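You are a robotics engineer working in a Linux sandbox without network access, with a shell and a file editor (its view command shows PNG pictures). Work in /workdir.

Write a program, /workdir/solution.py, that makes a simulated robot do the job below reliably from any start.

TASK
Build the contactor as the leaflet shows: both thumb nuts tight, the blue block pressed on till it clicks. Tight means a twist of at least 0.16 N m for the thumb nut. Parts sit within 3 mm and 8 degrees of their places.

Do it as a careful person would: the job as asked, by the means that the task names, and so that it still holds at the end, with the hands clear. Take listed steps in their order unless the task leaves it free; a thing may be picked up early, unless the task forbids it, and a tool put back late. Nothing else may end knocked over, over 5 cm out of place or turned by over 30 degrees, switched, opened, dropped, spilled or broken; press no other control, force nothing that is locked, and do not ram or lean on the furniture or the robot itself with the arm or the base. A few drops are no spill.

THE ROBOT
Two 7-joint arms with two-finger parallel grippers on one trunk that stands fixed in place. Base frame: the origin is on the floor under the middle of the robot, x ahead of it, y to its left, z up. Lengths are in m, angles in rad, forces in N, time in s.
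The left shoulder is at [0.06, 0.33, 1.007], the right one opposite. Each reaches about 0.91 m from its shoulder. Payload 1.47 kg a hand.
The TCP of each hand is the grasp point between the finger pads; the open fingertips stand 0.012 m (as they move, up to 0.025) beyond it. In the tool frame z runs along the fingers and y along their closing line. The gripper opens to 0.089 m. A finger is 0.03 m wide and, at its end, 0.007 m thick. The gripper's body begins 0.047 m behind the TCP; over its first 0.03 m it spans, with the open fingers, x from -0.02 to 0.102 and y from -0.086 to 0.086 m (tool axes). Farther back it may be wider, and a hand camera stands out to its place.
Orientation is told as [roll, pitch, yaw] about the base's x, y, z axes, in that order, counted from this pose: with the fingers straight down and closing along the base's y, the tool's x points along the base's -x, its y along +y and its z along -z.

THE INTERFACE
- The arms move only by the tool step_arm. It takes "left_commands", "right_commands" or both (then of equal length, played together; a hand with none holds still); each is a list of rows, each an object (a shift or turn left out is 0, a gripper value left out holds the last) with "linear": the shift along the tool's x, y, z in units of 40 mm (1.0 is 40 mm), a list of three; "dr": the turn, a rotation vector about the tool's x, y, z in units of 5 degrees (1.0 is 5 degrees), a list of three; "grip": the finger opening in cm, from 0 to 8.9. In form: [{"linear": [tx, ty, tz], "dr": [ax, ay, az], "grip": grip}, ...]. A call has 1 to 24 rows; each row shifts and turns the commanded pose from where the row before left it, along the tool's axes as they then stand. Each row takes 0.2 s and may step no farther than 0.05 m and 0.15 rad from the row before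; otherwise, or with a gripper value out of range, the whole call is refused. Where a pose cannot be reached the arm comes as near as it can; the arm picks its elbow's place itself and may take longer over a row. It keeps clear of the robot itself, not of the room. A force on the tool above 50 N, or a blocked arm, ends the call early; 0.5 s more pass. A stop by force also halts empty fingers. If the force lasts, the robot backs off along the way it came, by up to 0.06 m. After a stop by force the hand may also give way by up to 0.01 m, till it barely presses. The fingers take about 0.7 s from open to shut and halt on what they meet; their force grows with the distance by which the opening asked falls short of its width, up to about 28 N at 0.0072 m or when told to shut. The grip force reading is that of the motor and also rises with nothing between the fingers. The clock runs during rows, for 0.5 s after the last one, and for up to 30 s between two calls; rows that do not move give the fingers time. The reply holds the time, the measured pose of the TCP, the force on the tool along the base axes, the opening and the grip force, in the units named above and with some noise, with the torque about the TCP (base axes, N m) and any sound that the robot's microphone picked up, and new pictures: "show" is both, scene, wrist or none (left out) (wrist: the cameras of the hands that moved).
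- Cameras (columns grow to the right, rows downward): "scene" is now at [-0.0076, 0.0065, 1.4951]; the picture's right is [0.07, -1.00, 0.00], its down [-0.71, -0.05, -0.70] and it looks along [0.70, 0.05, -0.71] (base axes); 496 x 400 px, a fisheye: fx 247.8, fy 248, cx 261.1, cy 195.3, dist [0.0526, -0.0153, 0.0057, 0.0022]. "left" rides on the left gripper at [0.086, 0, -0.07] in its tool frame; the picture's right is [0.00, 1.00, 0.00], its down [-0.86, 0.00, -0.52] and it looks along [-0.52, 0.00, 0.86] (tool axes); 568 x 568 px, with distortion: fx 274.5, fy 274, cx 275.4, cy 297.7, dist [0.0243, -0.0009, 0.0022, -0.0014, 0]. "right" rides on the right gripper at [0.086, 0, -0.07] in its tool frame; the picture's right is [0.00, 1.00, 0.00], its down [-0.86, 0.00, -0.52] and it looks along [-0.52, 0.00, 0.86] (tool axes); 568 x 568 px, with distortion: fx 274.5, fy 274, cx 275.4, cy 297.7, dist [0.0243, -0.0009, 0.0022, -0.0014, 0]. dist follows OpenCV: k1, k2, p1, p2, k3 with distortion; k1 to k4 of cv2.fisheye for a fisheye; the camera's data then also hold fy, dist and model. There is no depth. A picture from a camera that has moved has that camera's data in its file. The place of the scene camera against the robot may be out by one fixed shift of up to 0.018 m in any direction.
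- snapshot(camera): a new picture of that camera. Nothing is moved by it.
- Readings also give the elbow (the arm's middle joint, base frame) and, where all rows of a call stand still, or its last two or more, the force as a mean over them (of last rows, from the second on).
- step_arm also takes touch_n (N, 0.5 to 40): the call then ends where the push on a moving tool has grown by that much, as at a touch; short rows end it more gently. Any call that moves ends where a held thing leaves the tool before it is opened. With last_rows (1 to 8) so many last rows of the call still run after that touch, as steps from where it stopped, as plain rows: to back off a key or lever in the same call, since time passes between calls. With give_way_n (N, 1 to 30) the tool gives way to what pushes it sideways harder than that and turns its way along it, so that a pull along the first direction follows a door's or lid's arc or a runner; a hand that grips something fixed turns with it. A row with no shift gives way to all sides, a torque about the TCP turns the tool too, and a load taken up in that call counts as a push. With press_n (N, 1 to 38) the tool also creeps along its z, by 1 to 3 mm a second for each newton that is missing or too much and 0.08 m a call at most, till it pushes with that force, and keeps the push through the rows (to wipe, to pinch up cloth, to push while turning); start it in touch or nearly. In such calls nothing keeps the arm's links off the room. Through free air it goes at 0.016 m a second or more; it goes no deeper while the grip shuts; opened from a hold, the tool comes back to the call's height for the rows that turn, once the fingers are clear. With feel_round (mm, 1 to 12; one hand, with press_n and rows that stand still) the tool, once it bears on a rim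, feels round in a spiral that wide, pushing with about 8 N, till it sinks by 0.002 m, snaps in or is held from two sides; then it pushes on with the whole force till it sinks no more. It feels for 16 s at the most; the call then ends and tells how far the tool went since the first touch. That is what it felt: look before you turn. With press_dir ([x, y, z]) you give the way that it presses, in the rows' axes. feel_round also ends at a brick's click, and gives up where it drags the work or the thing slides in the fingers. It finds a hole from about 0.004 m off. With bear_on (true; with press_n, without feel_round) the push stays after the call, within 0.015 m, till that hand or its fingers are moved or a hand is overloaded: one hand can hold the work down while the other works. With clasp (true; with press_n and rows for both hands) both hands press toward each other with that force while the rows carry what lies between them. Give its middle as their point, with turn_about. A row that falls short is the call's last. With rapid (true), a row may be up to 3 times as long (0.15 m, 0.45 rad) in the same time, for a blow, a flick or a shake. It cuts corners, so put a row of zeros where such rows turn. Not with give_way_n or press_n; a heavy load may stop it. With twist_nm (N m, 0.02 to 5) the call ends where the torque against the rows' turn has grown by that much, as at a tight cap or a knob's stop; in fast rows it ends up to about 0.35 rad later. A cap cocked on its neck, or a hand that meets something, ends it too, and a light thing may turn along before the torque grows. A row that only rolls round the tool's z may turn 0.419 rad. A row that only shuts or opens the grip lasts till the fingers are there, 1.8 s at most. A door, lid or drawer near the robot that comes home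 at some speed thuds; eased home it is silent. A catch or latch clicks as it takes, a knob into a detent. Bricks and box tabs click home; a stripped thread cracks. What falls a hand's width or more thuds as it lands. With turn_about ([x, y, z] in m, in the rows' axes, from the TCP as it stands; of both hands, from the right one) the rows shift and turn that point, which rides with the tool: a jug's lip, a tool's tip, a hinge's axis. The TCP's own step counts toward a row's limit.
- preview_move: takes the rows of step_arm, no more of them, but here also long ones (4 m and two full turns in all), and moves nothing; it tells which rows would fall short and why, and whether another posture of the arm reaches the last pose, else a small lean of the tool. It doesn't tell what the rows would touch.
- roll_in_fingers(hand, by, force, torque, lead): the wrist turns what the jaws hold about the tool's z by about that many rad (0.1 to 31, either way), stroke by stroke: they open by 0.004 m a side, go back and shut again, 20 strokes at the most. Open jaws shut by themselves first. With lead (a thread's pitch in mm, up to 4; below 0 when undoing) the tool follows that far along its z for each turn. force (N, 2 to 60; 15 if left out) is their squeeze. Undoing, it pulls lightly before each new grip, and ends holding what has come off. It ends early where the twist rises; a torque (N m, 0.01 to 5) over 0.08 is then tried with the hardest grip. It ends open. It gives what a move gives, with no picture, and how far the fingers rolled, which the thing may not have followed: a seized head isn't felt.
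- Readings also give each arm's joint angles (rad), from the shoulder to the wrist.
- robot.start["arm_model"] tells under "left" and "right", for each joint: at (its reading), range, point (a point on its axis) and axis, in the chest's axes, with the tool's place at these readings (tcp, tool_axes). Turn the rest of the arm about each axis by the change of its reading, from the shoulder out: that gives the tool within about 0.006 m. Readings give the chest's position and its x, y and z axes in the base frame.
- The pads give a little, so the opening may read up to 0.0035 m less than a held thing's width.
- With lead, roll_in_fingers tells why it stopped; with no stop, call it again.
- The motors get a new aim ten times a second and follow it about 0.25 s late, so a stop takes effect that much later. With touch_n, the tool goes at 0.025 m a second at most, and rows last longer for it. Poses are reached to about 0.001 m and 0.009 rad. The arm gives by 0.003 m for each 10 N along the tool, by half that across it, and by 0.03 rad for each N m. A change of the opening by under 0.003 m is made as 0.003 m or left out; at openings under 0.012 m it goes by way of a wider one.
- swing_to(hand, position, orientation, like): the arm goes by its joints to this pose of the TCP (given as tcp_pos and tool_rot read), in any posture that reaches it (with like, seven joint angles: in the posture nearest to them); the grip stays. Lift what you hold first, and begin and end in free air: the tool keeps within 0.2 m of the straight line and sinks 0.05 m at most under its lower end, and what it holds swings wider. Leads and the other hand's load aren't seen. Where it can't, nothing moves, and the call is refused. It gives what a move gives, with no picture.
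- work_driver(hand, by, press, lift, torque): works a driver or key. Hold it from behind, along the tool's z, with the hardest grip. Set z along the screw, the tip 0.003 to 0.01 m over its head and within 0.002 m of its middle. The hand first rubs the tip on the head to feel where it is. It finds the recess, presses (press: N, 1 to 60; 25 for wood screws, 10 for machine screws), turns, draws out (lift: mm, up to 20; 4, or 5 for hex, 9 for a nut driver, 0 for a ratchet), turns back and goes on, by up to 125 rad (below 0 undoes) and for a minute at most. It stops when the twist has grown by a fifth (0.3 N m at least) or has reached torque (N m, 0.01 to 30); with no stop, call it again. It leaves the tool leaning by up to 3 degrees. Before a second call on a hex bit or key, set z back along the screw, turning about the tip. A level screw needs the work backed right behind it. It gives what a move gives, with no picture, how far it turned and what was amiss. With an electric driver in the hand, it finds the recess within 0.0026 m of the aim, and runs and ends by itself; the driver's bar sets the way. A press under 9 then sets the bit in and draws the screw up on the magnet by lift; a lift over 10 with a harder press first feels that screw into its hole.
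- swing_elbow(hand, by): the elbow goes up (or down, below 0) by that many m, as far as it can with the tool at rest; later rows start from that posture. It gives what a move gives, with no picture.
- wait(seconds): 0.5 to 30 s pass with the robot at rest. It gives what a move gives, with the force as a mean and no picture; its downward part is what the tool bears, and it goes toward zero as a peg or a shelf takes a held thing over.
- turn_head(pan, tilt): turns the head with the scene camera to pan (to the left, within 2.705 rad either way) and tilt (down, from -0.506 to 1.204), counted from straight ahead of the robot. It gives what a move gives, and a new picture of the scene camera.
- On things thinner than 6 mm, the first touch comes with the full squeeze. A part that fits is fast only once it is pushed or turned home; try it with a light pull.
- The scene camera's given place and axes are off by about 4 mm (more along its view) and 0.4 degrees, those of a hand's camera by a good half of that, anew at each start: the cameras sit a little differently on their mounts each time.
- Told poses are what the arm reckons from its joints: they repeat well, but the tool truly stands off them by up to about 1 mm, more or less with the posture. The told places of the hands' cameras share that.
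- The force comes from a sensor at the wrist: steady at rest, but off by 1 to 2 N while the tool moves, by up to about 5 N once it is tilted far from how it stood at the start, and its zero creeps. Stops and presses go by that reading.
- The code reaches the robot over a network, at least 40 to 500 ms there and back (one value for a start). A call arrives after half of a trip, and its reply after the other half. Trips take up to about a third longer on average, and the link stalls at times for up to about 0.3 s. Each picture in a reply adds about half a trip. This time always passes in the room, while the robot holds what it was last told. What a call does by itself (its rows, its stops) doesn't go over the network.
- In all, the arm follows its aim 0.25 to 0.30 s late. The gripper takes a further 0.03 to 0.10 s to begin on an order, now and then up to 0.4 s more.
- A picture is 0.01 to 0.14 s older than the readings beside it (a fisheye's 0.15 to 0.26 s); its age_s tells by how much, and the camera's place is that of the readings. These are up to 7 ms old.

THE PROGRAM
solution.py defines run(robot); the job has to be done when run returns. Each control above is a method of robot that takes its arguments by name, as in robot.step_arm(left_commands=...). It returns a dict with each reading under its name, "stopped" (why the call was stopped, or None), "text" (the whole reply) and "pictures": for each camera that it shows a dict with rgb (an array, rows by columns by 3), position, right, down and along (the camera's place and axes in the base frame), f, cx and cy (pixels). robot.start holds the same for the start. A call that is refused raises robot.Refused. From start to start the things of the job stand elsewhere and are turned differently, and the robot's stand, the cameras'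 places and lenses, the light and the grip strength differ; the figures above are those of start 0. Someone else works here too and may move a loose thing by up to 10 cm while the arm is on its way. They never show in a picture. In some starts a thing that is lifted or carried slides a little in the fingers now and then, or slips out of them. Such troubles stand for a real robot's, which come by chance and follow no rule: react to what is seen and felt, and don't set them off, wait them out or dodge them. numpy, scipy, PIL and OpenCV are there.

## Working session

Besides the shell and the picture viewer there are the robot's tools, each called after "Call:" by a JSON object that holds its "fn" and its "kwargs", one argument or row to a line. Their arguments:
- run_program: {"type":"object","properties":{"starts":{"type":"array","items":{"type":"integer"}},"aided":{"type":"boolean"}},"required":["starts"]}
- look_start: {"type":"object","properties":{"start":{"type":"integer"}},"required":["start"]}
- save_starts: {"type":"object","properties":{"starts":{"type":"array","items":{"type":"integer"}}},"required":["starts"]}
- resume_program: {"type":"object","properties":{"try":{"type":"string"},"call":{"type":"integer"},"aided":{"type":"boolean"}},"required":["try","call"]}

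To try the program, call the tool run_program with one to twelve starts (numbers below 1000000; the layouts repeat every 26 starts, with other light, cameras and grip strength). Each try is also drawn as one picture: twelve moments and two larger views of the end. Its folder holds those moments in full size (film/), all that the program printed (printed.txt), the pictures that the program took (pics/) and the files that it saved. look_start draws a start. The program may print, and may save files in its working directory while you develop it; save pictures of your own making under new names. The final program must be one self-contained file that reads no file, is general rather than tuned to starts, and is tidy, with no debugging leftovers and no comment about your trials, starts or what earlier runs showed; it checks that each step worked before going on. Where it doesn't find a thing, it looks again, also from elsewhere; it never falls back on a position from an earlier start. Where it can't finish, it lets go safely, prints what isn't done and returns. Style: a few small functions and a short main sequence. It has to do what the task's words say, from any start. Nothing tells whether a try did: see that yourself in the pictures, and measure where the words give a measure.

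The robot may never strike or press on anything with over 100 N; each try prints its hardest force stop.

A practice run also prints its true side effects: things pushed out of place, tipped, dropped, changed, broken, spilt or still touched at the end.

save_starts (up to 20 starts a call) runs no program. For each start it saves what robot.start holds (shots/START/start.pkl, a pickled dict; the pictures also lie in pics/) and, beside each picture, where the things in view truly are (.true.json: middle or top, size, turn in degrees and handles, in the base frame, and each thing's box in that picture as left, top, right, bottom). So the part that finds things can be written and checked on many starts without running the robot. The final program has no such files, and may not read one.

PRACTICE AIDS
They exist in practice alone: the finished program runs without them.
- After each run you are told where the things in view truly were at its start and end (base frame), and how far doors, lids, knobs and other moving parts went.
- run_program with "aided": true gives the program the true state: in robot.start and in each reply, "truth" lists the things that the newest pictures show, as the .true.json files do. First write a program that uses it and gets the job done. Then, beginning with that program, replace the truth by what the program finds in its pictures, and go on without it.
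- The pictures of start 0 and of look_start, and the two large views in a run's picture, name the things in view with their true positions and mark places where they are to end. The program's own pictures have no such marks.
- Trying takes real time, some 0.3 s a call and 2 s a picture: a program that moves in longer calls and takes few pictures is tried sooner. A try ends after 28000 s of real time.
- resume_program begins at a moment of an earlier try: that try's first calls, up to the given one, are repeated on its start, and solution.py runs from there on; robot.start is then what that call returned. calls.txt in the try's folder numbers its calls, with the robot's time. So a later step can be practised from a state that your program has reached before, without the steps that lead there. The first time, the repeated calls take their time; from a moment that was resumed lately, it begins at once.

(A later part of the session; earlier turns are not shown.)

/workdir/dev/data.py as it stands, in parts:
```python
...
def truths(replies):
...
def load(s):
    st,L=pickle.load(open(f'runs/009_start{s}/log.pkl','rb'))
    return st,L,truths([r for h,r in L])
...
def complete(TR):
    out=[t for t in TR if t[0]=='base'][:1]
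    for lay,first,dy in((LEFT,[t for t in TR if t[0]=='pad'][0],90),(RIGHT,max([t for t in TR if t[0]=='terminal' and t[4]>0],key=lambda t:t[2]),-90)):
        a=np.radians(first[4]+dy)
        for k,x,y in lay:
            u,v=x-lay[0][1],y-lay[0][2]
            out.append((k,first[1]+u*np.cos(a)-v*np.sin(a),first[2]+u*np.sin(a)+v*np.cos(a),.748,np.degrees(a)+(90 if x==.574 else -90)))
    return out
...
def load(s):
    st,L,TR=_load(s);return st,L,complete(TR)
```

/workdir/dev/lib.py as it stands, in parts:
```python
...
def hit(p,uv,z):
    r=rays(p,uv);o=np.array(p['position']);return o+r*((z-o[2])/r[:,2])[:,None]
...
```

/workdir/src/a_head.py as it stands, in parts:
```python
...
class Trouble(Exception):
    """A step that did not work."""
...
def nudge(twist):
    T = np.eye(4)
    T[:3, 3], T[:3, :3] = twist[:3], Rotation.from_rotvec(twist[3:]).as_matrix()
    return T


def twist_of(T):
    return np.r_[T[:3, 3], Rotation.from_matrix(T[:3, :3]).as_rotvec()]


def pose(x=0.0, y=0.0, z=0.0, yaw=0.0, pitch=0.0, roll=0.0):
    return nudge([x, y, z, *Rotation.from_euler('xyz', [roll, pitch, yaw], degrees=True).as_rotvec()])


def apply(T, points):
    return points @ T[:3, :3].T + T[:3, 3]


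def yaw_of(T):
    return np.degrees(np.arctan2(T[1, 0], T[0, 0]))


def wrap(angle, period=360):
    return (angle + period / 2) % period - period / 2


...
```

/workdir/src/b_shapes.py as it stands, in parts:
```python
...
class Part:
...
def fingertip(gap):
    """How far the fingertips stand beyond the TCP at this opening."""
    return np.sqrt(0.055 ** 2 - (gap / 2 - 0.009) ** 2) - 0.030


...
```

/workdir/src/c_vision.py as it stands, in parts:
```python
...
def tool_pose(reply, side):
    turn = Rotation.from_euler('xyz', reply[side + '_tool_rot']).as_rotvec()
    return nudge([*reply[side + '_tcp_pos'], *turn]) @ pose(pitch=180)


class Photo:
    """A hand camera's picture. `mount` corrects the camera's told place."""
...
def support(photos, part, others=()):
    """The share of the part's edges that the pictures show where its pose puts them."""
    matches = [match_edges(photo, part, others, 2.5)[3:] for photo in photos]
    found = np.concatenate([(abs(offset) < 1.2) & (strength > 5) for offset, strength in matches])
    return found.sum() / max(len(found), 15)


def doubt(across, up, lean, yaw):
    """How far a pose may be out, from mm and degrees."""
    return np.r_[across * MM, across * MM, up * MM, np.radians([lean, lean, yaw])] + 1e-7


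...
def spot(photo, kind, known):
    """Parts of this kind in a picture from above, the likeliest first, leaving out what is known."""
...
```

```bash
cd /workdir && python3 - <<'E'
import sys,json,glob,pickle;sys.path.insert(0,'dev')
for f in 'a_head b_shapes c_vision'.split(): exec(compile(open(f'src/{f}.py').read(),f,'exec'))
from data import *
np.set_printoptions(precision=3,suppress=True,linewidth=170)
st,L,TR=load(27)
print(np.array(st['arm_model']['left']['range']).T, np.array(st['arm_model']['left']['point'])[:2])
# mat corners
for i,px,ref in((0,[(753-454,50),(707-454,265),(550-454,235)],TR[1]),(9,[(137,40),(190,257),(367,218)],TR[8])):
    h,r=L[i];ph=Photo(r,h,np.eye(4));c=ph.hit(np.array(px)/.8,.748);print(ref,apply(inv(pose(*ref[1:])),c))
for s in range(26):
    T=[]
    for f in glob.glob(f'shots/{s}/pics/*.true.json'):
        j=json.load(open(f));T.append({'truth':j if isinstance(j,list) else j.get('things',j.get('truth'))})
    try: TR=complete(truths(T))
    except Exception as e: print(s,'inc');continue
    print(s,'base',np.round(TR[0][1:3],3),TR[0][4],'pad',np.round(TR[1][1:3],3),round(TR[1][4]),'hous',np.round(TR[7][1:3],3),'t0',np.round(TR[8][1:3],3),round(TR[8][4]),'br',np.round(TR[14][1:3],3),'cov',np.round(TR[17][1:3],3),'blk',np.round(TR[18][1:3],3))
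E
```

```text
[[-3.054 -2.025 -3.054 -0.052 -3.054 -1.658 -3.054]
 [ 3.054  2.059  3.054  3.159  3.054  3.107  3.054]] [[0.06 0.33 0.  ]
 [0.06 0.33 0.  ]]
('pad', np.float64(0.578), np.float64(0.271), 0.748, np.float64(-101.0)) [[ 0.061  0.286  0.   ]
 [ 0.063 -0.04   0.   ]
 [-0.194 -0.04   0.   ]]
('terminal', np.float64(0.576), np.float64(-0.248), 0.748, np.float64(103.0)) [[ 0.033 -0.297  0.   ]
 [ 0.035  0.03   0.   ]
 [-0.254  0.031  0.   ]]
0 base [0.739 0.01 ] -92.0 pad [0.599 0.22 ] -81 hous [0.826 0.353] t0 [ 0.59  -0.225] 97 br [ 0.745 -0.206] cov [ 0.853 -0.304] blk [ 0.773 -0.394]
1 base [0.731 0.033] -54.0 pad [0.578 0.271] -101 hous [0.837 0.318] t0 [ 0.576 -0.248] 103 br [ 0.728 -0.213] cov [ 0.845 -0.299] blk [ 0.776 -0.397]
2 base [ 0.718 -0.009] -63.0 pad [0.611 0.178] -79 hous [0.833 0.319] t0 [ 0.556 -0.175] 93 br [ 0.712 -0.167] cov [ 0.812 -0.272] blk [ 0.727 -0.356]
3 base [0.761 0.   ] -92.0 pad [0.584 0.196] -90 hous [0.829 0.292] t0 [ 0.574 -0.16 ] 90 br [ 0.73 -0.16] cov [ 0.825 -0.27 ] blk [ 0.735 -0.35 ]
4 base [ 0.74  -0.011] -75.0 pad [0.583 0.228] -97 hous [0.838 0.293] t0 [ 0.568 -0.191] 87 br [ 0.724 -0.199] cov [ 0.813 -0.314] blk [ 0.719 -0.389]
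5 base [ 0.717 -0.002] -84.0 pad [0.627 0.188] -78 hous [0.847 0.333] t0 [ 0.578 -0.19 ] 90 br [ 0.734 -0.19 ] cov [ 0.829 -0.3  ] blk [ 0.739 -0.38 ]
6 base [ 0.761 -0.03 ] -107.0 pad [0.589 0.278] -104 hous [0.85  0.312] t0 [ 0.584 -0.193] 85 br [ 0.739 -0.207] cov [ 0.824 -0.324] blk [ 0.728 -0.396]
7 base [0.726 0.   ] -83.0 pad [0.598 0.263] -98 hous [0.854 0.324] t0 [ 0.595 -0.185] 87 br [ 0.751 -0.193] cov [ 0.84  -0.308] blk [ 0.746 -0.383]
8 base [ 0.734 -0.011] -68.0 pad [0.587 0.203] -89 hous [0.83  0.303] t0 [ 0.6   -0.204] 86 br [ 0.756 -0.215] cov [ 0.843 -0.331] blk [ 0.747 -0.405]
9 base [ 0.784 -0.032] -89.0 pad [0.568 0.197] -95 hous [0.82  0.271] t0 [ 0.575 -0.196] 92 br [ 0.731 -0.191] cov [ 0.83  -0.297] blk [ 0.743 -0.38 ]
10 base [ 0.729 -0.016] -55.0 pad [0.571 0.186] -91 hous [0.818 0.278] t0 [ 0.598 -0.189] 93 br [ 0.754 -0.181] cov [ 0.854 -0.286] blk [ 0.769 -0.37 ]
11 base [0.781 0.012] -73.0 pad [0.601 0.191] -86 hous [0.839 0.304] t0 [ 0.569 -0.14 ] 86 br [ 0.725 -0.151] cov [ 0.812 -0.267] blk [ 0.716 -0.341]
12 base [ 0.758 -0.004] -104.0 pad [0.623 0.19 ] -80 hous [0.848 0.327] t0 [ 0.556 -0.214] 95 br [ 0.711 -0.2  ] cov [ 0.816 -0.302] blk [ 0.733 -0.389]
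13 base [ 0.783 -0.001] -85.0 pad [0.6   0.203] -96 hous [0.854 0.273] t0 [ 0.607 -0.192] 85 br [ 0.762 -0.206] cov [ 0.847 -0.323] blk [ 0.751 -0.395]
14 base [0.703 0.008] -68.0 pad [0.619 0.225] -92 hous [0.867 0.312] t0 [ 0.605 -0.146] 83 br [ 0.76  -0.165] cov [ 0.841 -0.286] blk [ 0.742 -0.354]
15 base [0.742 0.017] -102.0 pad [0.59  0.233] -97 hous [0.845 0.298] t0 [ 0.567 -0.171] 89 br [ 0.723 -0.174] cov [ 0.816 -0.285] blk [ 0.725 -0.364]
16 base [0.744 0.   ] -58.0 pad [0.594 0.19 ] -83 hous [0.825 0.315] t0 [ 0.6   -0.182] 82 br [ 0.754 -0.204] cov [ 0.833 -0.326] blk [ 0.733 -0.393]
17 base [ 0.768 -0.003] -98.0 pad [0.608 0.228] -97 hous [0.863 0.293] t0 [ 0.621 -0.164] 74 br [ 0.771 -0.207] cov [ 0.832 -0.339] blk [ 0.723 -0.391]
18 base [0.79  0.004] -66.0 pad [0.623 0.216] -75 hous [0.835 0.372] t0 [ 0.562 -0.215] 92 br [ 0.718 -0.21 ] cov [ 0.817 -0.316] blk [ 0.73  -0.399]
19 base [ 0.751 -0.003] -90.0 pad [0.608 0.18 ] -76 hous [0.822 0.332] t0 [ 0.562 -0.177] 97 br [ 0.717 -0.158] cov [ 0.825 -0.256] blk [ 0.745 -0.346]
20 base [0.794 0.02 ] -97.0 pad [0.593 0.241] -99 hous [0.85  0.297] t0 [ 0.585 -0.16 ] 92 br [ 0.741 -0.155] cov [ 0.84  -0.261] blk [ 0.753 -0.344]
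21 base [0.746 0.015] -113.0 pad [0.619 0.211] -78 hous [0.839 0.356] t0 [ 0.586 -0.207] 95 br [ 0.741 -0.193] cov [ 0.846 -0.295] blk [ 0.763 -0.382]
22 base [ 0.714 -0.028] -89.0 pad [0.601 0.21 ] -85 hous [0.837 0.327] t0 [ 0.59  -0.199] 85 br [ 0.745 -0.213] cov [ 0.83 -0.33] blk [ 0.734 -0.402]
23 base [0.786 0.   ] -81.0 pad [0.582 0.183] -92 hous [0.83 0.27] t0 [ 0.592 -0.153] 82 br [ 0.746 -0.175] cov [ 0.825 -0.297] blk [ 0.725 -0.364]
24 base [ 0.76 -0.01] -71.0 pad [0.594 0.195] -88 hous [0.836 0.299] t0 [ 0.594 -0.176] 81 br [ 0.748 -0.2  ] cov [ 0.825 -0.324] blk [ 0.723 -0.389]
25 base [ 0.79  -0.001] -102.0 pad [0.578 0.193] -88 hous [0.82  0.297] t0 [ 0.592 -0.157] 87 br [ 0.748 -0.165] cov [ 0.837 -0.28 ] blk [ 0.743 -0.355]
```

```bash
cd /workdir && cat > src/d_arm.py <<'E'
# ---------------------------------------------------------------- moving

CLEAR = BENCH + 0.142  # nothing on the bench stands this high


def hand_pose(x, y, z, heading=0.0, tilt=0.0, roll=0.0):
    """Fingers down, the camera toward `heading`; `tilt` swings the fingertips that way."""
    return pose(x, y, z, heading, -tilt, 180 + roll)


def hand_figures(T):
    roll, pitch, heading = Rotation.from_matrix(T[:3, :3]).as_euler('xyz', degrees=True)
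    return np.r_[T[:3, 3], heading, -pitch, wrap(roll - 180)]


def raised(T, by):
    return pose(z=by) @ T


def rows_between(start, end, stride):
    a, b = hand_figures(start), hand_figures(end)
    count = int(max(norm((b - a)[:3]) / stride, norm((b - a)[3:]) / 7)) + 1
    path = [hand_pose(*figures) for figures in np.linspace(a, b, count + 1)]
    twists = [twist_of(inv(p) @ q) for p, q in zip(path, path[1:])]
    return [{'linear': (t[:3] / 0.04).tolist(), 'dr': (np.degrees(t[3:]) / 5).tolist()} for t in twists]


class Arm:
    """One arm. `pose` is where the tool reads, `aim` where it was last told to be."""

    def __init__(self, robot, side):
        self.robot, self.side, self.sign = robot, side, 1 if side == 'left' else -1
        self.shoulder = np.add(robot.start['arm_model'][side]['point'][1], robot.start['chest position'])
        self.mount = np.eye(4)
        self.read(robot.start)

    def read(self, reply):
        self.pose = self.aim = tool_pose(reply, self.side)
        self.gap = reply[self.side + '_finger_gap']
        self.force = np.array(reply[self.side + '_wrist_force'])
        return reply

    def step(self, rows, aim, **options):
        reply = self.read(self.robot.step_arm(**{self.side + '_commands': rows}, **options))
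        if reply['stopped']:
            aim = raised(aim, self.pose[2, 3] - aim[2, 3])
        slip = twist_of(inv(aim) @ self.pose)
        if norm(slip[:3]) < 2.5 * MM and norm(slip[3:]) < 0.02:
            self.aim = aim @ nudge(0.15 * slip)
        return reply

    def move(self, target, stride=0.04, **options):
        rows = rows_between(self.aim, target, stride)
        if len(rows) > 22:
            reply = self.move(hand_pose(*(hand_figures(self.aim) + hand_figures(target)) / 2), stride, **options)
            return reply if reply['stopped'] else self.move(target, stride, **options)
        return self.step(rows, target, **options)

    def grip(self, gap):
        self.step([{'grip': min(gap * 100, 8.9)}, {}], self.aim)

    def look(self, target=None):
        if target is not None:
            self.move(target)
        return Photo(self.step([{}], self.aim, show='wrist'), self.side, self.mount)

    def travel(self, target, load=0.0):
        """Up, across above everything and down. `load` is how far a held part hangs below the fingertips."""
        level = CLEAR + fingertip(self.gap) + load
        for corner in (self.aim, target):
            if corner[2, 3] < level:
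                self.move(raised(corner, level - corner[2, 3]))
        self.move(target)

    def park(self):
        """Out of the other arm's way, with the elbow set upright again."""
        self.move(raised(self.aim, max(CLEAR + 0.07 - self.aim[2, 3], 0)))
        home = hand_pose(0.52, self.sign * 0.36, CLEAR + 0.13, 0, 15)
        turn = Rotation.from_matrix((home @ pose(pitch=180))[:3, :3]).as_euler('xyz')
        self.read(self.robot.swing_to(hand=self.side, position=home[:3, 3].tolist(), orientation=turn.tolist(),
                                      like=[0, 0, 0, 2, 0, 1, 0]))

    def reaches(self, T):
        flange = apply(T, np.array([0, 0, -0.247])) - self.shoulder
        return np.hypot(flange @ T[:3, 2], norm(np.cross(flange, T[:3, 2])) - 0.076) < 0.635


E
cat > dev/harness.py <<'E'

# ======== DEV HARNESS
import pickle, base64, sys, traceback
np.set_printoptions(precision=2, suppress=True, linewidth=170)
class Spy:
    def __init__(s, robot, n=0):
        s._r=robot; s.start=robot.start; s.Refused=robot.Refused; s.n=n; s.log={}
    def __getattr__(s, name):
        if name.startswith('_'): raise AttributeError(name)
        f=getattr(s._r,name)
        def call(**kw):
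            r=f(**kw); s.n+=1; s.last=r
            q=dict(r); q['pictures']={k:{a:b for a,b in v.items() if a!='rgb'} for k,v in r.get('pictures',{}).items()}
            s.log[s.n]=(name,kw,q)
            return r
        return call
    def __reduce__(s): return (int,())
def fig(T):
    e=Rotation.from_matrix(T[:3,:3]).as_euler('xyz',degrees=True); return np.r_[T[:3,3]*1000,e].round(1)
def say(*a): print(f'[{SPY.n}]',*a)
def note(r):
    skip=('time_s','left_','right_','chest','head','truth','left j','right j')
    return ' / '.join(l[:330] for l in r['text'].split('\n') if l and not l.startswith(skip))[:700]
def plain(o):
    if isinstance(o,Part): return ('Part',{k:v for k,v in o.__dict__.items() if k!='shape'})
    if isinstance(o,Arm): return ('Arm',{k:v for k,v in o.__dict__.items() if k!='robot'})
    if isinstance(o,list): return [plain(x) for x in o]
    return o
def unplain(o):
    if isinstance(o,tuple) and o[0]=='Part':
        p=Part(o[1]['kind'],None); p.__dict__.update(o[1]); return p
    if isinstance(o,tuple) and o[0]=='Arm':
        a=Arm.__new__(Arm); a.__dict__.update(o[1]); a.robot=SPY; return a
    if isinstance(o,list): return [unplain(x) for x in o]
    return o
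STATES={}
def mark(job,tag):
    STATES[SPY.n]=(tag,pickle.dumps({k:plain(v) for k,v in job.__dict__.items()})); say('=====',tag,'t',SPY.last['time_s'] if SPY.log else '')
def run(robot):
    global SPY
    SPY=Spy(robot,RESUME[0] if RESUME else 0); job=None
    try:
        if RESUME:
            job=Job.__new__(Job); job.__dict__.update({k:unplain(v) for k,v in pickle.loads(base64.b64decode(RESUME[1])).items()})
        devmain(SPY,job)
    except BaseException: print(traceback.format_exc()[-1500:])
    pickle.dump((SPY.log,STATES),open('log.pkl','wb'))
E
cat > dev/build.py <<'E'
import sys,pickle,base64,glob
# usage: build.py devmain.py [try call]
src=''.join(open(f).read() for f in sorted(glob.glob('/workdir/src/*.py')))
res=None
if len(sys.argv)>2:
    log,st=pickle.load(open(f'/workdir/runs/{sys.argv[2]}/log.pkl','rb'));n=int(sys.argv[3]);res=(n,base64.b64encode(st[n][1]).decode());print(st[n][0])
open('/workdir/solution.py','w').write(src+open('/workdir/dev/harness.py').read()+f'\nRESUME={res!r}\n'+open(sys.argv[1]).read())
E
cat > src/e_task.py <<'E'
# ---------------------------------------------------------------- the job

# How each part is held: (heading against the part, x, y and height of the fingertips on it, width), in mm.
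HOLDS = {
    'base': (90, STUD, 0, 95, 6), 'pad': (0, 0, 0, 4, 18), 'core': (0, 0, 0, 20, 18), 'coil': (0, 0, 0, 1.5, 46),
    'spring': (0, 0, 0, 33, 13), 'carrier': (90, 0, 0, 20, 10), 'housing': (0, 0, 0, 54, 58),
    'terminal': (90, 0, 2, 2, 14), 'bridge': (90, 0, 0, 2, 14), 'cover': (0, 0, 0, 18, 58),
    'nut': (0, 0, 0, 3, 23), 'block': (90, 0, 0, 6, 44),
}
FAR_HOLDS = {'housing': (90, 0, -6.5, 73, 5), 'cover': (90, 0, 10, 37, 20)}
WORK = pose(0.59, 0.008, BENCH, -90)
KIT = {'left': dict(housing=1, carrier=1, coil=1, pad=1, core=1, spring=2),
       'right': dict(cover=1, block=1, bridge=3, terminal=6, nut=2)}


def overhead(grasp):
    """A pose from which the camera looks steeply down on what the fingers would hold at `grasp`."""
    x, y, z, heading, tilt, _ = hand_figures(grasp)
    back = 0.06 * (1 - tilt / 45)
    return pose(x, y, 0, heading) @ hand_pose(-back, 0, max(z + 0.04, CLEAR + 0.025), 0, tilt)


class Job:
    def __init__(self, robot):
        self.left, self.right = Arm(robot, 'left'), Arm(robot, 'right')
        self.loose, self.built = [], []

    @property
    def parts(self):
        return self.built + self.loose

    def gather(self, photos, kind, count):
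        found = sorted((s for photo in photos for s in spot(photo, kind, self.parts)), key=lambda s: -s[0])
        new = []
        for score, part in found:
            if score > 0.36 and len(new) < count and all(norm(part.middle - p.middle) > 0.015 for p in new):
                new.append(part)
        self.loose += new
        return new

    def survey(self, arm):
        y = 0.27 * arm.sign
        photos = [arm.look(hand_pose(0.56, y, 1.0, 0, 25)), arm.look(hand_pose(0.67, y, 0.98, 0, 31))]
        parts = [p for kind, count in KIT[arm.side].items() for p in self.gather(photos, kind, count) if kind != 'spring']
        for headings in ((0, 35), (90, -90)):
            photos += [arm.look(hand_pose(0.63, y, 0.89, heading)) for heading in headings]
            arm.mount = arm.mount @ fit(photos, parts, doubt(5, 0.3, 0, 5), self.parts, (10, 7, 5, 3, 2, 2), doubt(3, 3, 0.4, 0.4))
        say('mount', fig(arm.mount), len(parts), min(support(photos, p, self.parts) for p in parts))

    def grasp_pose(self, arm, part, hold, heading):
        axis, x, y, z, width = hold
        heading += wrap(yaw_of(part.pose) + axis - heading, min(SYMMETRY[part.kind], 180))
        for tilt in range(0, 41, 4):
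            tips = apply(part.pose, np.array([x, y, z + 15 * np.sin(np.radians(tilt))]) * MM)
            grasp = hand_pose(*tips, heading, tilt) @ pose(z=-fingertip(width * MM))
            if arm.reaches(grasp) and arm.reaches(raised(grasp, 0.04)):
                return grasp
        raise Trouble('out of reach')

    def pick(self, arm, part, hold, heading):
        part.pose = part.pose @ pose(yaw=wrap(yaw_of(part.pose) + 90, SYMMETRY[part.kind]) - 90 - yaw_of(part.pose))
        width = hold[4] * MM
        arm.grip(width + 0.012)
        arm.travel(overhead(self.grasp_pose(arm, part, hold, heading)))
        photos = [arm.look()]
        before = part.pose
        fit(photos, [part], doubt(5, 0, 0, 5), self.parts, (10, 6, 4, 2))
        photos.append(arm.look(raised(self.grasp_pose(arm, part, hold, heading), part.shape.high[2] - hold[3] * MM + 0.01)))
        fit(photos, [part], doubt(3, 2, 0, 3), self.parts)
        say('seen', part.kind, fig(part.pose), 'moved', fig(inv(before) @ part.pose), [round(support([p], part, self.parts), 2) for p in photos])
        grasp = self.grasp_pose(arm, part, hold, heading)
        reply = arm.move(grasp, 0.005, touch_n=5)
        if reply['stopped']:
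            say('STOP', note(reply))
        arm.grip(0)
        held = inv(arm.pose) @ part.pose
        say('gripped', arm.gap, arm.force, hand_figures(arm.pose)[3:], fig(held))
        arm.move(raised(arm.aim, 0.012), 0.005)
        return self.in_hand(arm, arm.look(), part, held)

    def in_hand(self, arm, photo, part, held):
        part.pose = arm.pose @ held
        fit([photo], [part], doubt(0.7, 0.05, 0.5, 1))
        say('in hand', fig(inv(arm.pose) @ part.pose), round(support([photo], part), 2), arm.gap, arm.force)
        return inv(arm.pose) @ part.pose

    def put_down(self, arm, part, held, place):
        goal = place @ inv(held)
        arm.move(raised(goal, arm.aim[2, 3] - goal[2, 3]), 0.02)
        arm.move(raised(goal, -0.001), 0.003, touch_n=4)
        arm.grip(arm.gap + 0.012)
        part.pose = place
        arm.move(raised(arm.aim, 0.04))

    def bring_base(self):
        arm = self.right
        base, = self.gather([arm.look(hand_pose(0.62, -0.03, 1.0, 0, 31))], 'base', 1)
        self.put_down(arm, base, self.pick(arm, base, HOLDS['base'], 0), WORK)
        self.loose.remove(base)
        self.built.append(base)

    def carry(self, arm, part, held, mate, seat, entry):
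        load = arm.pose[2, 3] - fingertip(arm.gap) - part.pose[2, 3]
        hover = raised(mate.pose @ seat @ inv(held), entry + 0.005)
        view = overhead(hover)
        arm.travel(raised(view, max(0, CLEAR + 0.025 + load - view[2, 3])), load)
        photos = [arm.look()]
        held = self.in_hand(arm, photos[0], part, held)
        fit(photos, [mate], doubt(3, 0, 0, 3), self.parts)
        say('mate', fig(mate.pose), round(support(photos, mate, self.parts), 2))
        hover = raised(mate.pose @ seat @ inv(held), entry + 0.005)
        arm.travel(hover, load)
        photos.append(arm.look())
        held = self.in_hand(arm, photos[1], part, held)
        fit(photos, [mate], doubt(2, 1, 0, 2), self.parts)
        say('mate', fig(mate.pose), [round(support([p], mate, self.parts), 2) for p in photos])
        return held

    def insert(self, arm, goal, entry, short):
        for dx, dy in [(0, 0), (0, 0), (1, 0), (0, 1), (-1, 0), (0, -1), (1, 1), (-1, 1), (-1, -1), (1, -1)]:
            aim = pose(dx * MM, dy * MM) @ goal
            arm.move(raised(aim, entry + 0.002))
            reply = arm.move(raised(aim, max(entry - 0.005, short)), 0.001, touch_n=2)
            say('peck', dx, dy, (arm.pose - goal)[:3, 3] * 1000, arm.force, bool(reply['stopped']))
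            if not reply['stopped']:
                break
        else:
            raise Trouble('no entry')
        reply = arm.move(raised(aim, short), 0.002, touch_n=4)
        say('down', (arm.pose - goal)[:3, 3] * 1000, arm.force, bool(reply['stopped']))

    def install(self, arm, kind, heading, mate, seat, entry, short):
        part = next(p for p in self.loose if p.kind == kind)
        mate = next(p for p in self.built if p.kind == mate)
        held = self.pick(arm, part, HOLDS[kind], heading)
        held = self.carry(arm, part, held, mate, seat, entry * MM)
        self.insert(arm, mate.pose @ seat @ inv(held), entry * MM, short * MM)
        arm.look()
        arm.grip(arm.gap + 0.008)
        part.pose = mate.pose @ seat
        self.loose.remove(part)
        self.built.append(part)
        photos = [arm.look(raised(arm.aim, max(0.02, CLEAR + 0.025 - arm.aim[2, 3])))]
        photos.append(arm.look(overhead(hand_pose(*part.middle))))
        fit(photos, [mate, part], doubt(2, 2, 1, 2), self.parts)
        say('seated', fig(inv(mate.pose) @ part.pose), [round(support([p], part, self.parts), 2) for p in photos])
        arm.park()


E
cat > dev/m1.py <<'E'
def devmain(robot,job):
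    job=Job(robot);L,R=job.left,job.right
    L.park();R.park()
    job.survey(L);L.park();job.survey(R)
    mark(job,'base');job.bring_base();R.park()
    for a in [('pad',90,'base',pose(z=.006),16,13),('core',90,'base',pose(z=.014),8,-3),('coil',90,'base',pose(z=.024),26,-3),
              ('spring',0,'base',pose(-.062,z=.008),120,20),('spring',0,'base',pose(.062,z=.008),120,20),('carrier',0,'base',pose(z=.052),72,-8)]:
        mark(job,a[0]);job.install(L,*a)
    mark(job,'end')
E
python3 dev/build.py dev/m1.py && python3 -c "import ast;ast.parse(open('solution.py').read())"
```

```text
(no output)
```

Call:
{"fn": "run_program", "kwargs": {
  "starts": [3],
  "aided": true
}}

```text
start 3: the program ran to its end; ended at 377 s after 213 calls; force stops 0; side effects: none; picture: runs/010_start3/film.png
truly, at the start (base frame, m): contactor base middle [0.761, 0.0, 0.804], turned -92.0 degrees; buffer pad middle [0.584, 0.196, 0.752], turned -90.0 degrees; magnet core middle [0.659, 0.196, 0.766], turned -90.0 degrees; contactor coil middle [0.599, 0.326, 0.76], turned -90.0 degrees; return spring middle [0.684, 0.351, 0.77], turned -90.0 degrees; return spring middle [0.684, 0.301, 0.77], turned -90.0 degrees; armature carrier middle [0.744, 0.231, 0.774], turned -90.0 degrees; contactor housing middle [0.829, 0.292, 0.788], turned -90.0 degrees; copper terminal middle [0.574, -0.16, 0.754], turned 90.0 degrees; copper terminal middle [0.658, -0.16, 0.754], turned -90.0 degrees; contact bridge middle [0.73, -0.16, 0.752], turned -90.0 degrees; copper terminal middle [0.574, -0.21, 0.754], turned 90.0 degrees; copper terminal middle [0.658, -0.21, 0.754], turned -90.0 degrees; contact bridge middle [0.73, -0.21, 0.752], turned -90.0 degrees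; copper terminal middle [0.574, -0.26, 0.754], turned 90.0 degrees; copper terminal middle [0.658, -0.26, 0.754], turned -90.0 degrees
truly, at the end (base frame, m): contactor base middle [0.634, 0.005, 0.804], turned -89.0 degrees; buffer pad middle [0.561, 0.006, 0.744], turned -71.0 degrees; magnet core middle [0.598, 0.005, 0.755], turned -90.0 degrees; contactor coil middle [0.515, 0.01, 0.752], turned -87.0 degrees; return spring middle [0.591, -0.059, 0.762], turned -105.0 degrees; return spring middle [0.591, 0.067, 0.762], turned -88.0 degrees; armature carrier middle [0.59, 0.004, 0.806], turned -89.0 degrees; contactor housing middle [0.829, 0.292, 0.788], turned -90.0 degrees; copper terminal middle [0.574, -0.16, 0.754], turned 90.0 degrees; copper terminal middle [0.658, -0.16, 0.754], turned -90.0 degrees; contact bridge middle [0.73, -0.16, 0.752], turned -90.0 degrees; copper terminal middle [0.574, -0.21, 0.754], turned 90.0 degrees; copper terminal middle [0.658, -0.21, 0.754], turned -90.0 degrees; contact bridge middle [0.73, -0.21, 0.752], turned -90.0 degrees; copper terminal middle [0.574, -0.26, 0.754], turned 90.0 degrees; copper terminal middle [0.658, -0.26, 0.754], turned -90.0 degrees
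 -90.5] moved [-3.6 -3.2 -2.  -0.   0.  -0.5] [np.float64(0.75), np.float64(0.73)]
[135] gripped 0.0132 [-0.2 -0.3  0.7] [-0.72 -0.11  0.23] [   0.1   -0.1   57.2 -179.9    0.2   89.7]
[137] in hand [  -0.3   -0.7   57.2 -179.6    0.2   89.8] 0.21 0.0132 [-0.7 -0.4  0.5]
[140] in hand [  -1.1   -0.4   57.2 -179.6    0.3   89.7] 0.47 0.0132 [-0.5 -0.3  0.6]
[140] mate [588.8   5.3 740.8  -0.1  -0.9 -89.4] 0.17
[143] in hand [  -2.    -0.2   57.2 -179.3    0.2   89.7] 0.45 0.0132 [-0.3 -1.   0.4]
[143] mate [588.9   5.5 740.5  -0.1  -0.9 -89.7] [np.float64(0.18), np.float64(0.16)]
[145] peck 0 0 [  0.63  -0.22 115.08] [-0.3 -0.3  0.3] False
[149] down [-0.37 -1.42 19.08] [-0.4 -0.6  0.8] False
[155] seated [-60.5   1.9   7.2  -1.1  -0.4   0.1] [np.float64(0.62), np.float64(0.57)]
[157] ===== spring t 279.9
[162] seen spring [683.4 351.2 745.8  -0.    0.  -89.7] moved [-4.1  1.1 -2.2 -0.   0.  -0.1] [np.float64(0.56), np.float64(0.73)]
[164] gripped 0.0132 [-0.3 -0.3  0.7] [ 0.32 -0.   -0.23] [  0.   -0.1  57.6 180.   -0.2  90. ]
[166] in hand [  -0.3   -0.2   57.6 -179.9   -0.2   90. ] 0.37 0.0132 [-0.3 -0.4  0.3]
[169] in hand [  -0.9   -0.2   57.6 -179.9   -0.2   90.1] 0.26 0.0124 [-0.4 -0.4  0.7]
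[169] mate [588.9   5.2 740.    0.3  -0.5 -89.8] 0.21
[172] in hand [  -1.7   -0.    57.6 -179.6   -0.2   90. ] 0.32 0.0124 [-0.5 -0.1  0.1]
[172] mate [588.8   4.7 741.4   0.3  -0.5 -89.8] [np.float64(0.2), np.float64(0.18)]
[174] peck 0 0 [ -0.19  -0.59 114.01] [-0.1 -0.4  0. ] False
[178] down [-0.19 -1.69 18.51] [-0.2 -0.5  0.4] False
[184] seated [63.7  0.9  6.3 -0.7  0.3 -0.2] [np.float64(0.59), np.float64(0.44)]
[186] ===== carrier t 328.1
[191] seen carrier [743.5 231.2 748.   -0.   -0.  -89.9] moved [-0.  -0.  -0.2 -0.  -0.   0.1] [np.float64(0.76), np.float64(0.9)]
[193] gripped 0.01 [-0.2 -0.9  0.7] [ 0.09  0.23 -0.11] [ -0.2   0.5  44.6 179.8  -0.1  90. ]
[195] in hand [  -0.2   -0.5   44.5 -179.9    0.    90. ] 0.87 0.01 [-0.3 -0.3 -0.6]
[198] in hand [  -0.1   -0.3   44.4 -179.9    0.    90. ] 0.85 0.01 [-0.2 -0.2 -0.4]
[198] mate [588.8   4.8 741.8   0.4  -1.  -89.4] 0.18
[201] in hand [ -0.   -0.6  44.3 180.    0.   90. ] 0.89 0.01 [-0.2 -0.6 -0.2]
[201] mate [588.8   4.6 741.9   0.4  -1.  -88.9] [np.float64(0.41), np.float64(0.15)]
[203] peck 0 0 [ 0.51 -0.14 66.99] [-0.6 -0.3  0. ] False
[205] down [ 1.21 -1.64 -9.11] [-0.1 -0.3 -0.1] False
[211] seated [ 0.1  0.2 51.2  1.6 -0.1  0.3] [np.float64(0.19), np.float64(0.35)]
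[213] ===== end t 376.9
```

```bash
cd /workdir && sed 's/np.float64//g' runs/010_start3/printed.txt | head -24
```

```text
[17] mount [-2.   0.9 -1.3 -0.2  0.1  0.1] 5 0.8516548463356974
[32] mount [ 3.2  1.  -3.3 -0.  -0.1 -0.2] 13 0.9165707710011507
[32] ===== base t 74.9
[39] seen base [761.    0.5 741.2   0.   -0.  -91.4] moved [ 0.7  2.2 -6.8  0.   0.  -0.1] [(0.87), (0.86)]
[41] gripped 0.006 [-0.4  0.4 -0.3] [-1.41 12.09  0.  ] [-20.7 -62.6 121.  167.9  -0.   90. ]
[43] in hand [-20.3 -62.1 121.2 168.    0.6  89.8] 0.86 0.006 [-0.1  0.  -1.9]
[49] ===== pad t 107.7
[54] seen pad [583.3 196.5 748.3   0.    0.  -90. ] moved [-0.3 -0.1 -0.4  0.   0.   0.3] [(1.0), (0.95)]
[56] gripped 0.018 [ 0.3 -0.4  0.1] [89.82 -0.11  0.11] [   0.     0.5   29.2 -179.9   -0.1  179.8]
[58] in hand [  -0.4   -0.1   29.2 -179.9   -0.4  179.9] 0.83 0.018 [-0.2 -0.5  0.2]
[61] in hand [  -0.6    0.    29.2 -179.9   -0.1 -180. ] 0.75 0.018 [-0.3 -0.8  0.1]
[61] mate [589.4   6.5 740.   -0.   -0.  -90.7] 0.13
[65] in hand [  -0.3   -0.2   29.2 -179.9    0.1  179.8] 0.91 0.018 [-0.3 -0.3 -0.3]
[65] mate [588.6   6.4 739.7  -0.   -0.  -91.4] [(0.16), (0.16)]
[67] peck 0 0 [ 0.66  0.4  12.68] [-0.4 -0.5  0.5] False
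[68] down [ 0.76  0.3  12.88] [-0.3 -0.5  0.4] False
[74] seated [-2.   2.4  2.6  0.5  1.1  1.5] [(0.36), (0.38)]
[76] ===== core t 146.9
[81] seen core [658.4 196.4 748.6  -0.    0.  -90.1] moved [-0.3 -0.1 -0.  -0.  -0.   0. ] [(0.77), (0.79)]
[83] gripped 0.018 [-0.5 -0.8  0.5] [90.1  -0.   -0.11] [  -0.1   -0.8   45.2  179.9    0.  -179.8]
[85] in hand [  -0.4   -0.4   45.2  179.8    0.3 -179.5] 0.83 0.018 [-0.6 -0.3 -1.3]
[88] in hand [  -0.4   -0.6   45.2  179.7    0.6 -179.9] 0.78 0.018 [-0.4 -0.7 -1.2]
[88] mate [588.    6.2 739.9  -0.4  -0.6 -91.3] 0.21
[91] in hand [  -0.5   -0.5   45.2  180.     0.5 -179.6] 0.81 0.018 [-0.4 -0.6 -1.6]
```

```bash
cd /workdir && cat > dev/lg.py <<'E'
import sys,pickle,numpy as np
# usage: lg.py try a b [name substrings]
log,st=pickle.load(open(f'/workdir/runs/{sys.argv[1]}/log.pkl','rb'))
for n in range(int(sys.argv[2]),int(sys.argv[3])+1):
    if n not in log: continue
    name,kw,r=log[n];h=kw.get('hand') or ('left' if 'left_commands' in kw else 'right')
    o={k:v for k,v in kw.items() if not k.endswith('commands') and k not in('hand','position','orientation','like')}
    tr=[(t['centre'],t['yaw'],t['tilt']) for t in r.get('truth',[]) if any(s in t['name'] for s in sys.argv[4:])]
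    extra={k:v for k,v in r.items() if not k.startswith(('left','right','chest','head','time','truth','pictures','text')) and v}
    print(n,h[0],name[:5],len(kw.get(h+'_commands',[])),o or '',r[h+'_tcp_pos'],r[h+'_tool_rot'],r[h+'_finger_gap'],r[h+'_wrist_force'],*tr,extra or '')
E
python3 dev/lg.py 010_start3 42 50 base;python3 dev/lg.py 010_start3 58 61 base
```

```text
42 r step_ 3  [0.7542, -0.0615, 0.8755] [0.003, 0.209, 3.117] 0.006 [0.1, -0.2, -1.9] ([0.761, 0.0, 0.815], -92.0, 0) 
43 r step_ 1 {'show': 'wrist'} [0.7543, -0.0617, 0.8753] [0.003, 0.209, 3.117] 0.006 [-0.1, 0.0, -1.9] ([0.761, 0.0, 0.815], -92.0, 0) 
44 r step_ 9  [0.584, -0.0554, 0.8759] [-0.007, 0.213, 3.141] 0.0 [0.0, -0.4, -0.5] ([0.633, 0.005, 0.804], -90.0, 0) {'stopped': 'stopped in row 9 (right hand): the held thing left the tool; the commanded pose is now the measured one', 'stopped in row 9 (right hand)': 'the held thing left the tool; the commanded pose is now the measured one'}
45 r step_ 5 {'touch_n': 4} [0.5841, -0.0551, 0.8608] [-0.007, 0.211, 3.14] 0.0 [-0.1, 0.3, -0.3] ([0.633, 0.005, 0.804], -90.0, 0) 
46 r step_ 2  [0.5841, -0.0552, 0.8606] [-0.007, 0.211, 3.14] 0.012 [0.0, 0.0, -0.5] ([0.633, 0.005, 0.804], -90.0, 0) 
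47 r step_ 2  [0.5834, -0.0559, 0.9009] [-0.007, 0.21, 3.14] 0.012 [-0.5, 0.2, -0.3] ([0.633, 0.005, 0.804], -90.0, 0) 
48 r step_ 2  [0.5835, -0.0553, 0.9518] [-0.007, 0.21, 3.142] 0.012 [-0.1, -0.1, -0.7] ([0.633, 0.005, 0.804], -90.0, 0) 
49 r swing 0  [0.5198, -0.3609, 1.0116] [-0.004, 0.26, -3.141] 0.012 [-0.1, -0.1, -0.3] ([0.633, 0.005, 0.804], -90.0, 0) 
50 l step_ 2  [0.5206, 0.3599, 1.0119] [-0.002, 0.26, -3.14] 0.03 [-0.3, 0.1, 0.1] ([0.633, 0.005, 0.804], -90.0, 0) 
58 l step_ 1 {'show': 'wrist'} [0.5832, 0.1965, 0.7894] [-0.002, -0.002, -1.574] 0.018 [-0.2, -0.5, 0.2] ([0.633, 0.005, 0.804], -90.0, 0) 
59 l step_ 4  [0.5823, 0.1966, 0.9115] [-0.003, -0.002, -1.574] 0.018 [0.6, -0.1, 0.2] ([0.633, 0.005, 0.804], -90.0, 0) 
60 l step_ 7  [0.5906, -0.0518, 0.9105] [0.005, -0.002, -1.573] 0.018 [0.3, -0.1, 0.2] ([0.633, 0.005, 0.804], -90.0, 0) 
61 l step_ 1 {'show': 'wrist'} [0.5899, -0.0518, 0.9105] [0.005, -0.004, -1.574] 0.018 [-0.3, -0.8, 0.1] ([0.633, 0.005, 0.804], -90.0, 0) 
```

```bash
cd /workdir
python3 - <<'E'
s=open('src/e_task.py').read()
a=s.index("        base, = self.gather");b=s.index("        self.built.append(base)")
s=s[:a]+'''        for _ in range(4):
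            arm.travel(hand_pose(0.56, -0.03, 1.0, 0, 25))
            base, = self.gather([arm.look()], 'base', 1)
            self.loose.remove(base)
            if norm((base.pose - WORK)[:2, 3]) < 0.01:
                base.pose[2, 3] = BENCH
                break
            self.put_down(arm, base, self.pick(arm, base, HOLDS['base'], 0), WORK)
'''+s[b:]
open('src/e_task.py','w').write(s)
s=open('src/c_vision.py').read()
s=s.replace("return found.sum() / max(len(found), 15)","return float(found.sum() / max(len(found), 15))")
open('src/c_vision.py','w').write(s)
s=open('dev/harness.py').read()
s=s.replace("            return r\n","            if r.get('stopped') and 'left the tool' in r['stopped']: say('LOST')\n            return r\n")
open('dev/harness.py','w').write(s)
E
python3 dev/build.py dev/m1.py
```

```text
(no output)
```

Call:
{"fn": "run_program", "kwargs": {
  "starts": [3,27],
  "aided": true
}}

```text
start 3: the program ran to its end; ended at 277 s after 161 calls; force stops 0; side effects: contactor core is still touched; picture: runs/011_start3/film.png
truly, at the start (base frame, m): contactor base middle [0.761, 0.0, 0.804], turned -92.0 degrees; buffer pad middle [0.584, 0.196, 0.752], turned -90.0 degrees; magnet core middle [0.659, 0.196, 0.766], turned -90.0 degrees; contactor coil middle [0.599, 0.326, 0.76], turned -90.0 degrees; return spring middle [0.684, 0.351, 0.77], turned -90.0 degrees; return spring middle [0.684, 0.301, 0.77], turned -90.0 degrees; armature carrier middle [0.744, 0.231, 0.774], turned -90.0 degrees; contactor housing middle [0.829, 0.292, 0.788], turned -90.0 degrees; copper terminal middle [0.574, -0.16, 0.754], turned 90.0 degrees; copper terminal middle [0.658, -0.16, 0.754], turned -90.0 degrees;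 contact bridge middle [0.73, -0.16, 0.752], turned -90.0 degrees; copper terminal middle [0.574, -0.21, 0.754], turned 90.0 degrees; copper terminal middle [0.658, -0.21, 0.754], turned -90.0 degrees; contact bridge middle [0.73, -0.21, 0.752], turned -90.0 degrees; copper terminal middle [0.574, -0.26, 0.754], turned 90.0 degrees; copper terminal middle [0.658, -0.26, 0.754], turned -90.0 degrees
truly, at the end (base frame, m): contactor base middle [0.589, 0.008, 0.804], turned -91.0 degrees; magnet core middle [0.589, 0.008, 0.772], turned 89.0 degrees; contactor coil middle [0.6, 0.311, 0.76], turned -88.0 degrees; armature carrier middle [0.744, 0.231, 0.774], turned -90.0 degrees; contactor housing middle [0.829, 0.292, 0.788], turned -90.0 degrees; copper terminal middle [0.574, -0.16, 0.754], turned 90.0 degrees; copper terminal middle [0.658, -0.16, 0.754], turned -90.0 degrees; contact bridge middle [0.73, -0.16, 0.752], turned -90.0 degrees; copper terminal middle [0.574, -0.21, 0.754], turned 90.0 degrees; copper terminal middle [0.658, -0.21, 0.754], turned -90.0 degrees; contact bridge middle [0.73, -0.21, 0.752], turned -90.0 degrees; copper terminal middle [0.574, -0.26, 0.754], turned 90.0 degrees; copper terminal middle [0.658, -0.26, 0.754], turned -90.0 degrees; contact bridge middle [0.73, -0.26, 0.752], turned -90.0 degrees; arc cover middle [0.825, -0.27, 0.769], turned -90.0 degrees; thumb nut middle [0.645, -0.32, 0.755], turned -90.0 degrees
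core t 173.6
[100] seen core [658.4 196.4 749.4   0.    0.  -89.9] moved [-0.3 -0.1  0.7  0.  -0.   0.1] [0.8, 0.75]
[102] gripped 0.018 [-0.3 -0.3  0.5] [89.93 -0.    0.  ] [  -0.3   -0.2   44.7 -180.    -0.   179.8]
[104] in hand [ -0.2  -0.3  44.7 179.8   0.1 179.9] 0.7 0.018 [-0.2 -0.1 -1.8]
[108] in hand [  0.2  -0.2  44.7 179.7  -0.5 179.8] 0.75 0.018 [-0.2 -0.5 -1.4]
[108] mate [588.2   7.7 740.5  -0.1  -0.1  89.3] 0.88
[112] in hand [ -0.1  -0.4  44.7 179.   -0.  179.1] 0.43 0.018 [-0.1 -0.4 -1.7]
[112] mate [588.4   7.4 740.7  -0.1  -0.1  89.4] [0.76, 0.75]
[114] peck 0 0 [-0.38 -0.16  8.72] [ 0.2 -0.2 -1.5] True
[116] peck 0 0 [-0.28  0.14  2.42] [-0.1 -0.4 -1.8] False
[117] down [0.12 0.14 0.92] [-0.3  0.  -1.4] True
[123] seated [ 0.7 -0.4 13.1 -0.1 -0.1 -0.2] [0.78, 0.78]
[125] ===== coil t 220.6
[130] seen coil [598.5 326.2 748.6  -0.   -0.  -90. ] moved [ 0.1  0.2 -0.1  0.  -0.  -0. ] [1.0, 0.99]
[132] gripped 0.0456 [ 0.  -0.3  0.5] [90.22 -0.   -0.11] [  -0.2   -0.6   24.8  179.9    0.  -179.8]
[134] in hand [  -0.7   -0.3   24.8  180.    -0.1 -180. ] 0.95 0.0456 [-0.3 -0.4 -0.7]
[135] LOST
[138] in hand [ -0.6  -0.5  24.8 179.9  -0.1 179.4] 0.21 0.0 [-0.8 -0.3  0.6]
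[138] mate [588.    7.8 740.9  -0.1  -0.2  89.2] 0.67
[141] in hand [ -0.2   0.4  24.8 180.    0.1 179.9] 0.18 0.0 [-0.7 -0.6  0.5]
[141] mate [588.    7.2 741.4  -0.1  -0.2  89.3] [0.7, 0.71]
[143] peck 0 0 [-0.46 -0.09 24.  ] [-0.3 -0.5  1.3] True
[145] peck 0 0 [-0.06 -0.09 23.8 ] [-0.2 -0.5  0.9] True
[147] peck 1 0 [ 0.84 -0.39 23.9 ] [-0.7  0.1  0.5] True
[149] peck 0 1 [-0.36  1.21 23.9 ] [-0.4 -0.5  0.8] True
[151] peck -1 0 [-0.86  0.21 23.9 ] [-0.6 -0.3  0.6] True
[153] peck 0 -1 [-0.26 -1.09 23.7 ] [-0.6 -0.3  1.4] True
[155] peck 1 1 [ 1.04  0.71 23.8 ] [-0.5 -0.2  0.7] True
[157] peck -1 1 [-0.86  1.41 24.  ] [-0.5 -0.8  1.2] True
[159] peck -1 -1 [-0.76 -1.09 24.  ] [-0.6 -0.1  1.1] True
[161] peck 1 -1 [ 1.34 -1.19 23.8 ] [-0.4 -0.5  1.2] True
Traceback (most recent call last):
  File "solution.py", line 677, in run
    devmain(SPY,job)
    ~~~~~~~^^^^^^^^^
  File "solution.py", line 689, in devmain
    mark(job,a[0]);job.install(L,*a)
                   ~~~~~~~~~~~^^^^^^
  File "solution.py", line 619, in install
    self.insert(arm, mate.pose @ seat @ inv(held), entry * MM, short * MM)
    ~~~~~~~~~~~^^^^^^^^^^^^^^^^^^^^^^^^^^^^^^^^^^^^^^^^^^^^^^^^^^^^^^^^^^^
  File "solution.py", line 610, in insert
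    raise Trouble('no entry')
<run_path>.Trouble: no entry

start 27: the program ran to its end; ended at 202 s after 117 calls; force stops 0; side effects: contactor core is still touched; picture: runs/011_start27/film.png
truly, at the start (base frame, m): contactor base middle [0.731, 0.033, 0.804], turned -54.0 degrees; buffer pad middle [0.578, 0.271, 0.752], turned -101.0 degrees; magnet core middle [0.652, 0.256, 0.766], turned -101.0 degrees; contactor coil middle [0.618, 0.395, 0.76], turned -101.0 degrees; armature carrier middle [0.742, 0.274, 0.774], turned -101.0 degrees; contactor housing middle [0.837, 0.316, 0.788], turned -101.0 degrees; copper terminal middle [0.576, -0.248, 0.754], turned 103.0 degrees; copper terminal middle [0.659, -0.229, 0.754], turned -77.0 degrees; contact bridge middle [0.729, -0.213, 0.752], turned -77.0 degrees; copper terminal middle [0.587, -0.297, 0.754], turned 103.0 degrees; copper terminal middle [0.67, -0.278, 0.754], turned -77.0 degrees; contact bridge middle [0.74, -0.262, 0.752], turned -77.0 degrees; copper terminal middle [0.598, -0.345, 0.754], turned 103.0 degrees; copper terminal middle [0.681, -0.327, 0.754], turned -77.0 degrees; contact bridge middle [0.751, -0.311, 0.752], turned -77.0 degrees; arc cover middle [0.846, -0.3, 0.769], turned -77.0 degrees
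truly, at the end (base frame, m): contactor base middle [0.588, 0.008, 0.804], turned -90.0 degrees; buffer pad middle [0.528, 0.014, 0.744], turned 76.0 degrees; magnet core middle [0.589, 0.008, 0.78], turned 91.0 degrees; contactor coil middle [0.618, 0.395, 0.76], turned -101.0 degrees; armature carrier middle [0.742, 0.274, 0.774], turned -101.0 degrees; contactor housing middle [0.837, 0.316, 0.788], turned -101.0 degrees; copper terminal middle [0.576, -0.248, 0.754], turned 103.0 degrees; copper terminal middle [0.659, -0.229, 0.754], turned -77.0 degrees; contact bridge middle [0.729, -0.213, 0.752], turned -77.0 degrees; copper terminal middle [0.587, -0.297, 0.754], turned 103.0 degrees; copper terminal middle [0.67, -0.278, 0.754], turned -77.0 degrees; contact bridge middle [0.74, -0.262, 0.752], turned -77.0 degrees; copper terminal middle [0.598, -0.345, 0.754], turned 103.0 degrees; copper terminal middle [0.681, -0.327, 0.754], turned -77.0 degrees; contact bridge middle [0.751, -0.311, 0.752], turned -77.0 degrees; arc cover middle [0.846, -0.3, 0.769], turned -77.0 degrees
] 0.85 0.0059 [ 0.2  0.2 -1.7]
[53] ===== pad t 112.5
[58] seen pad [ 578.2  271.9  748.3   -0.     0.  -101.3] moved [0.1 0.4 0.6 0.  0.  0.2] [1.0, 0.81]
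[60] gripped 0.0179 [-0.1 -0.1  0.4] [78.82  0.11  0.23] [   0.2    0.7   29.9 -179.8    0.1 -179.9]
[62] in hand [  -1.3    0.2   29.9 -179.8   -0.3  180. ] 0.89 0.0179 [ 0.   0.3 -0.1]
[66] in hand [  -2.    -0.2   29.9 -179.8   -0.6 -180. ] 0.8 0.0179 [-0.2  0.1 -0.3]
[66] mate [588.1   8.9 740.    0.    0.   90.2] 0.86
[69] LOST
[70] in hand [  -2.6   -0.    29.9 -179.8   -0.7 -179.7] 0.17 0.0 [-0.2  0.3  0.1]
[70] mate [588.1   8.4 740.    0.   -0.   90.2] [0.76, 0.71]
[72] peck 0 0 [ 0.05  0.59 13.58] [-0.1  0.4  0.1] False
[73] down [-0.05  0.59 13.58] [-0.1  0.4  0.2] False
[79] seated [-2.3 -0.3  5.9  0.   0.2 -0. ] [0.29, 0.35]
[81] ===== core t 153.5
[86] seen core [ 651.9  257.7  749.1   -0.     0.  -101.4] moved [-0.7  0.2  0.8 -0.   0.  -0.1] [0.78, 0.72]
[88] gripped 0.0179 [-0.7  0.1  0.3] [78.59 -0.11  0.17] [   0.3   -0.2   45.  -179.8   -0.1  180. ]
[90] in hand [   0.5   -0.3   45.   179.3   -0.2 -179.4] 0.68 0.0179 [-0.2  0.1 -1.7]
[94] in hand [  0.7  -0.5  45.1 179.3  -0.1 180. ] 0.68 0.0179 [-0.2  0.3 -1.6]
[94] mate [588.2   8.8 740.1  -0.   -0.2  90.1] 0.86
[97] in hand [   0.7   -0.6   45.1  179.4   -0.3 -179.6] 0.31 0.0179 [-0.3  0.2 -1.9]
[97] mate [588.2   8.5 740.   -0.   -0.2  90.2] [0.76, 0.75]
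[99] peck 0 0 [ 0.42 -0.04  8.49] [-0.2  0.2 -1.7] True
[101] peck 0 0 [ 0.92 -0.24  9.19] [ 0.   0.3 -1.9] True
[103] peck 1 0 [ 1.12 -0.34  9.09] [ 0.1  0.3 -1.7] True
[105] peck 0 1 [0.12 0.76 8.39] [ 0.   0.3 -1.8] True
[107] peck -1 0 [-0.38  0.16  8.99] [ 0.   0.2 -1.7] True
[109] peck 0 -1 [ 0.52 -1.04  8.79] [-0.1  0.1 -1.6] True
[111] peck 1 1 [1.12 0.96 9.09] [-0.2  0.2 -1.1] True
[113] peck -1 1 [-1.08  0.96  9.09] [-0.1  0.2 -1.7] True
[115] peck -1 -1 [-0.58 -0.84  8.99] [-0.2  0.  -1.9] True
[117] peck 1 -1 [ 0.92 -1.14  9.29] [-0.1  0.3 -1.9] True
Traceback (most recent call last):
  File "solution.py", line 677, in run
    devmain(SPY,job)
    ~~~~~~~^^^^^^^^^
  File "solution.py", line 689, in devmain
    mark(job,a[0]);job.install(L,*a)
                   ~~~~~~~~~~~^^^^^^
  File "solution.py", line 619, in install
    self.insert(arm, mate.pose @ seat @ inv(held), entry * MM, short * MM)
    ~~~~~~~~~~~^^^^^^^^^^^^^^^^^^^^^^^^^^^^^^^^^^^^^^^^^^^^^^^^^^^^^^^^^^^
  File "solution.py", line 610, in insert
    raise Trouble('no entry')
<run_path>.Trouble: no entry
```

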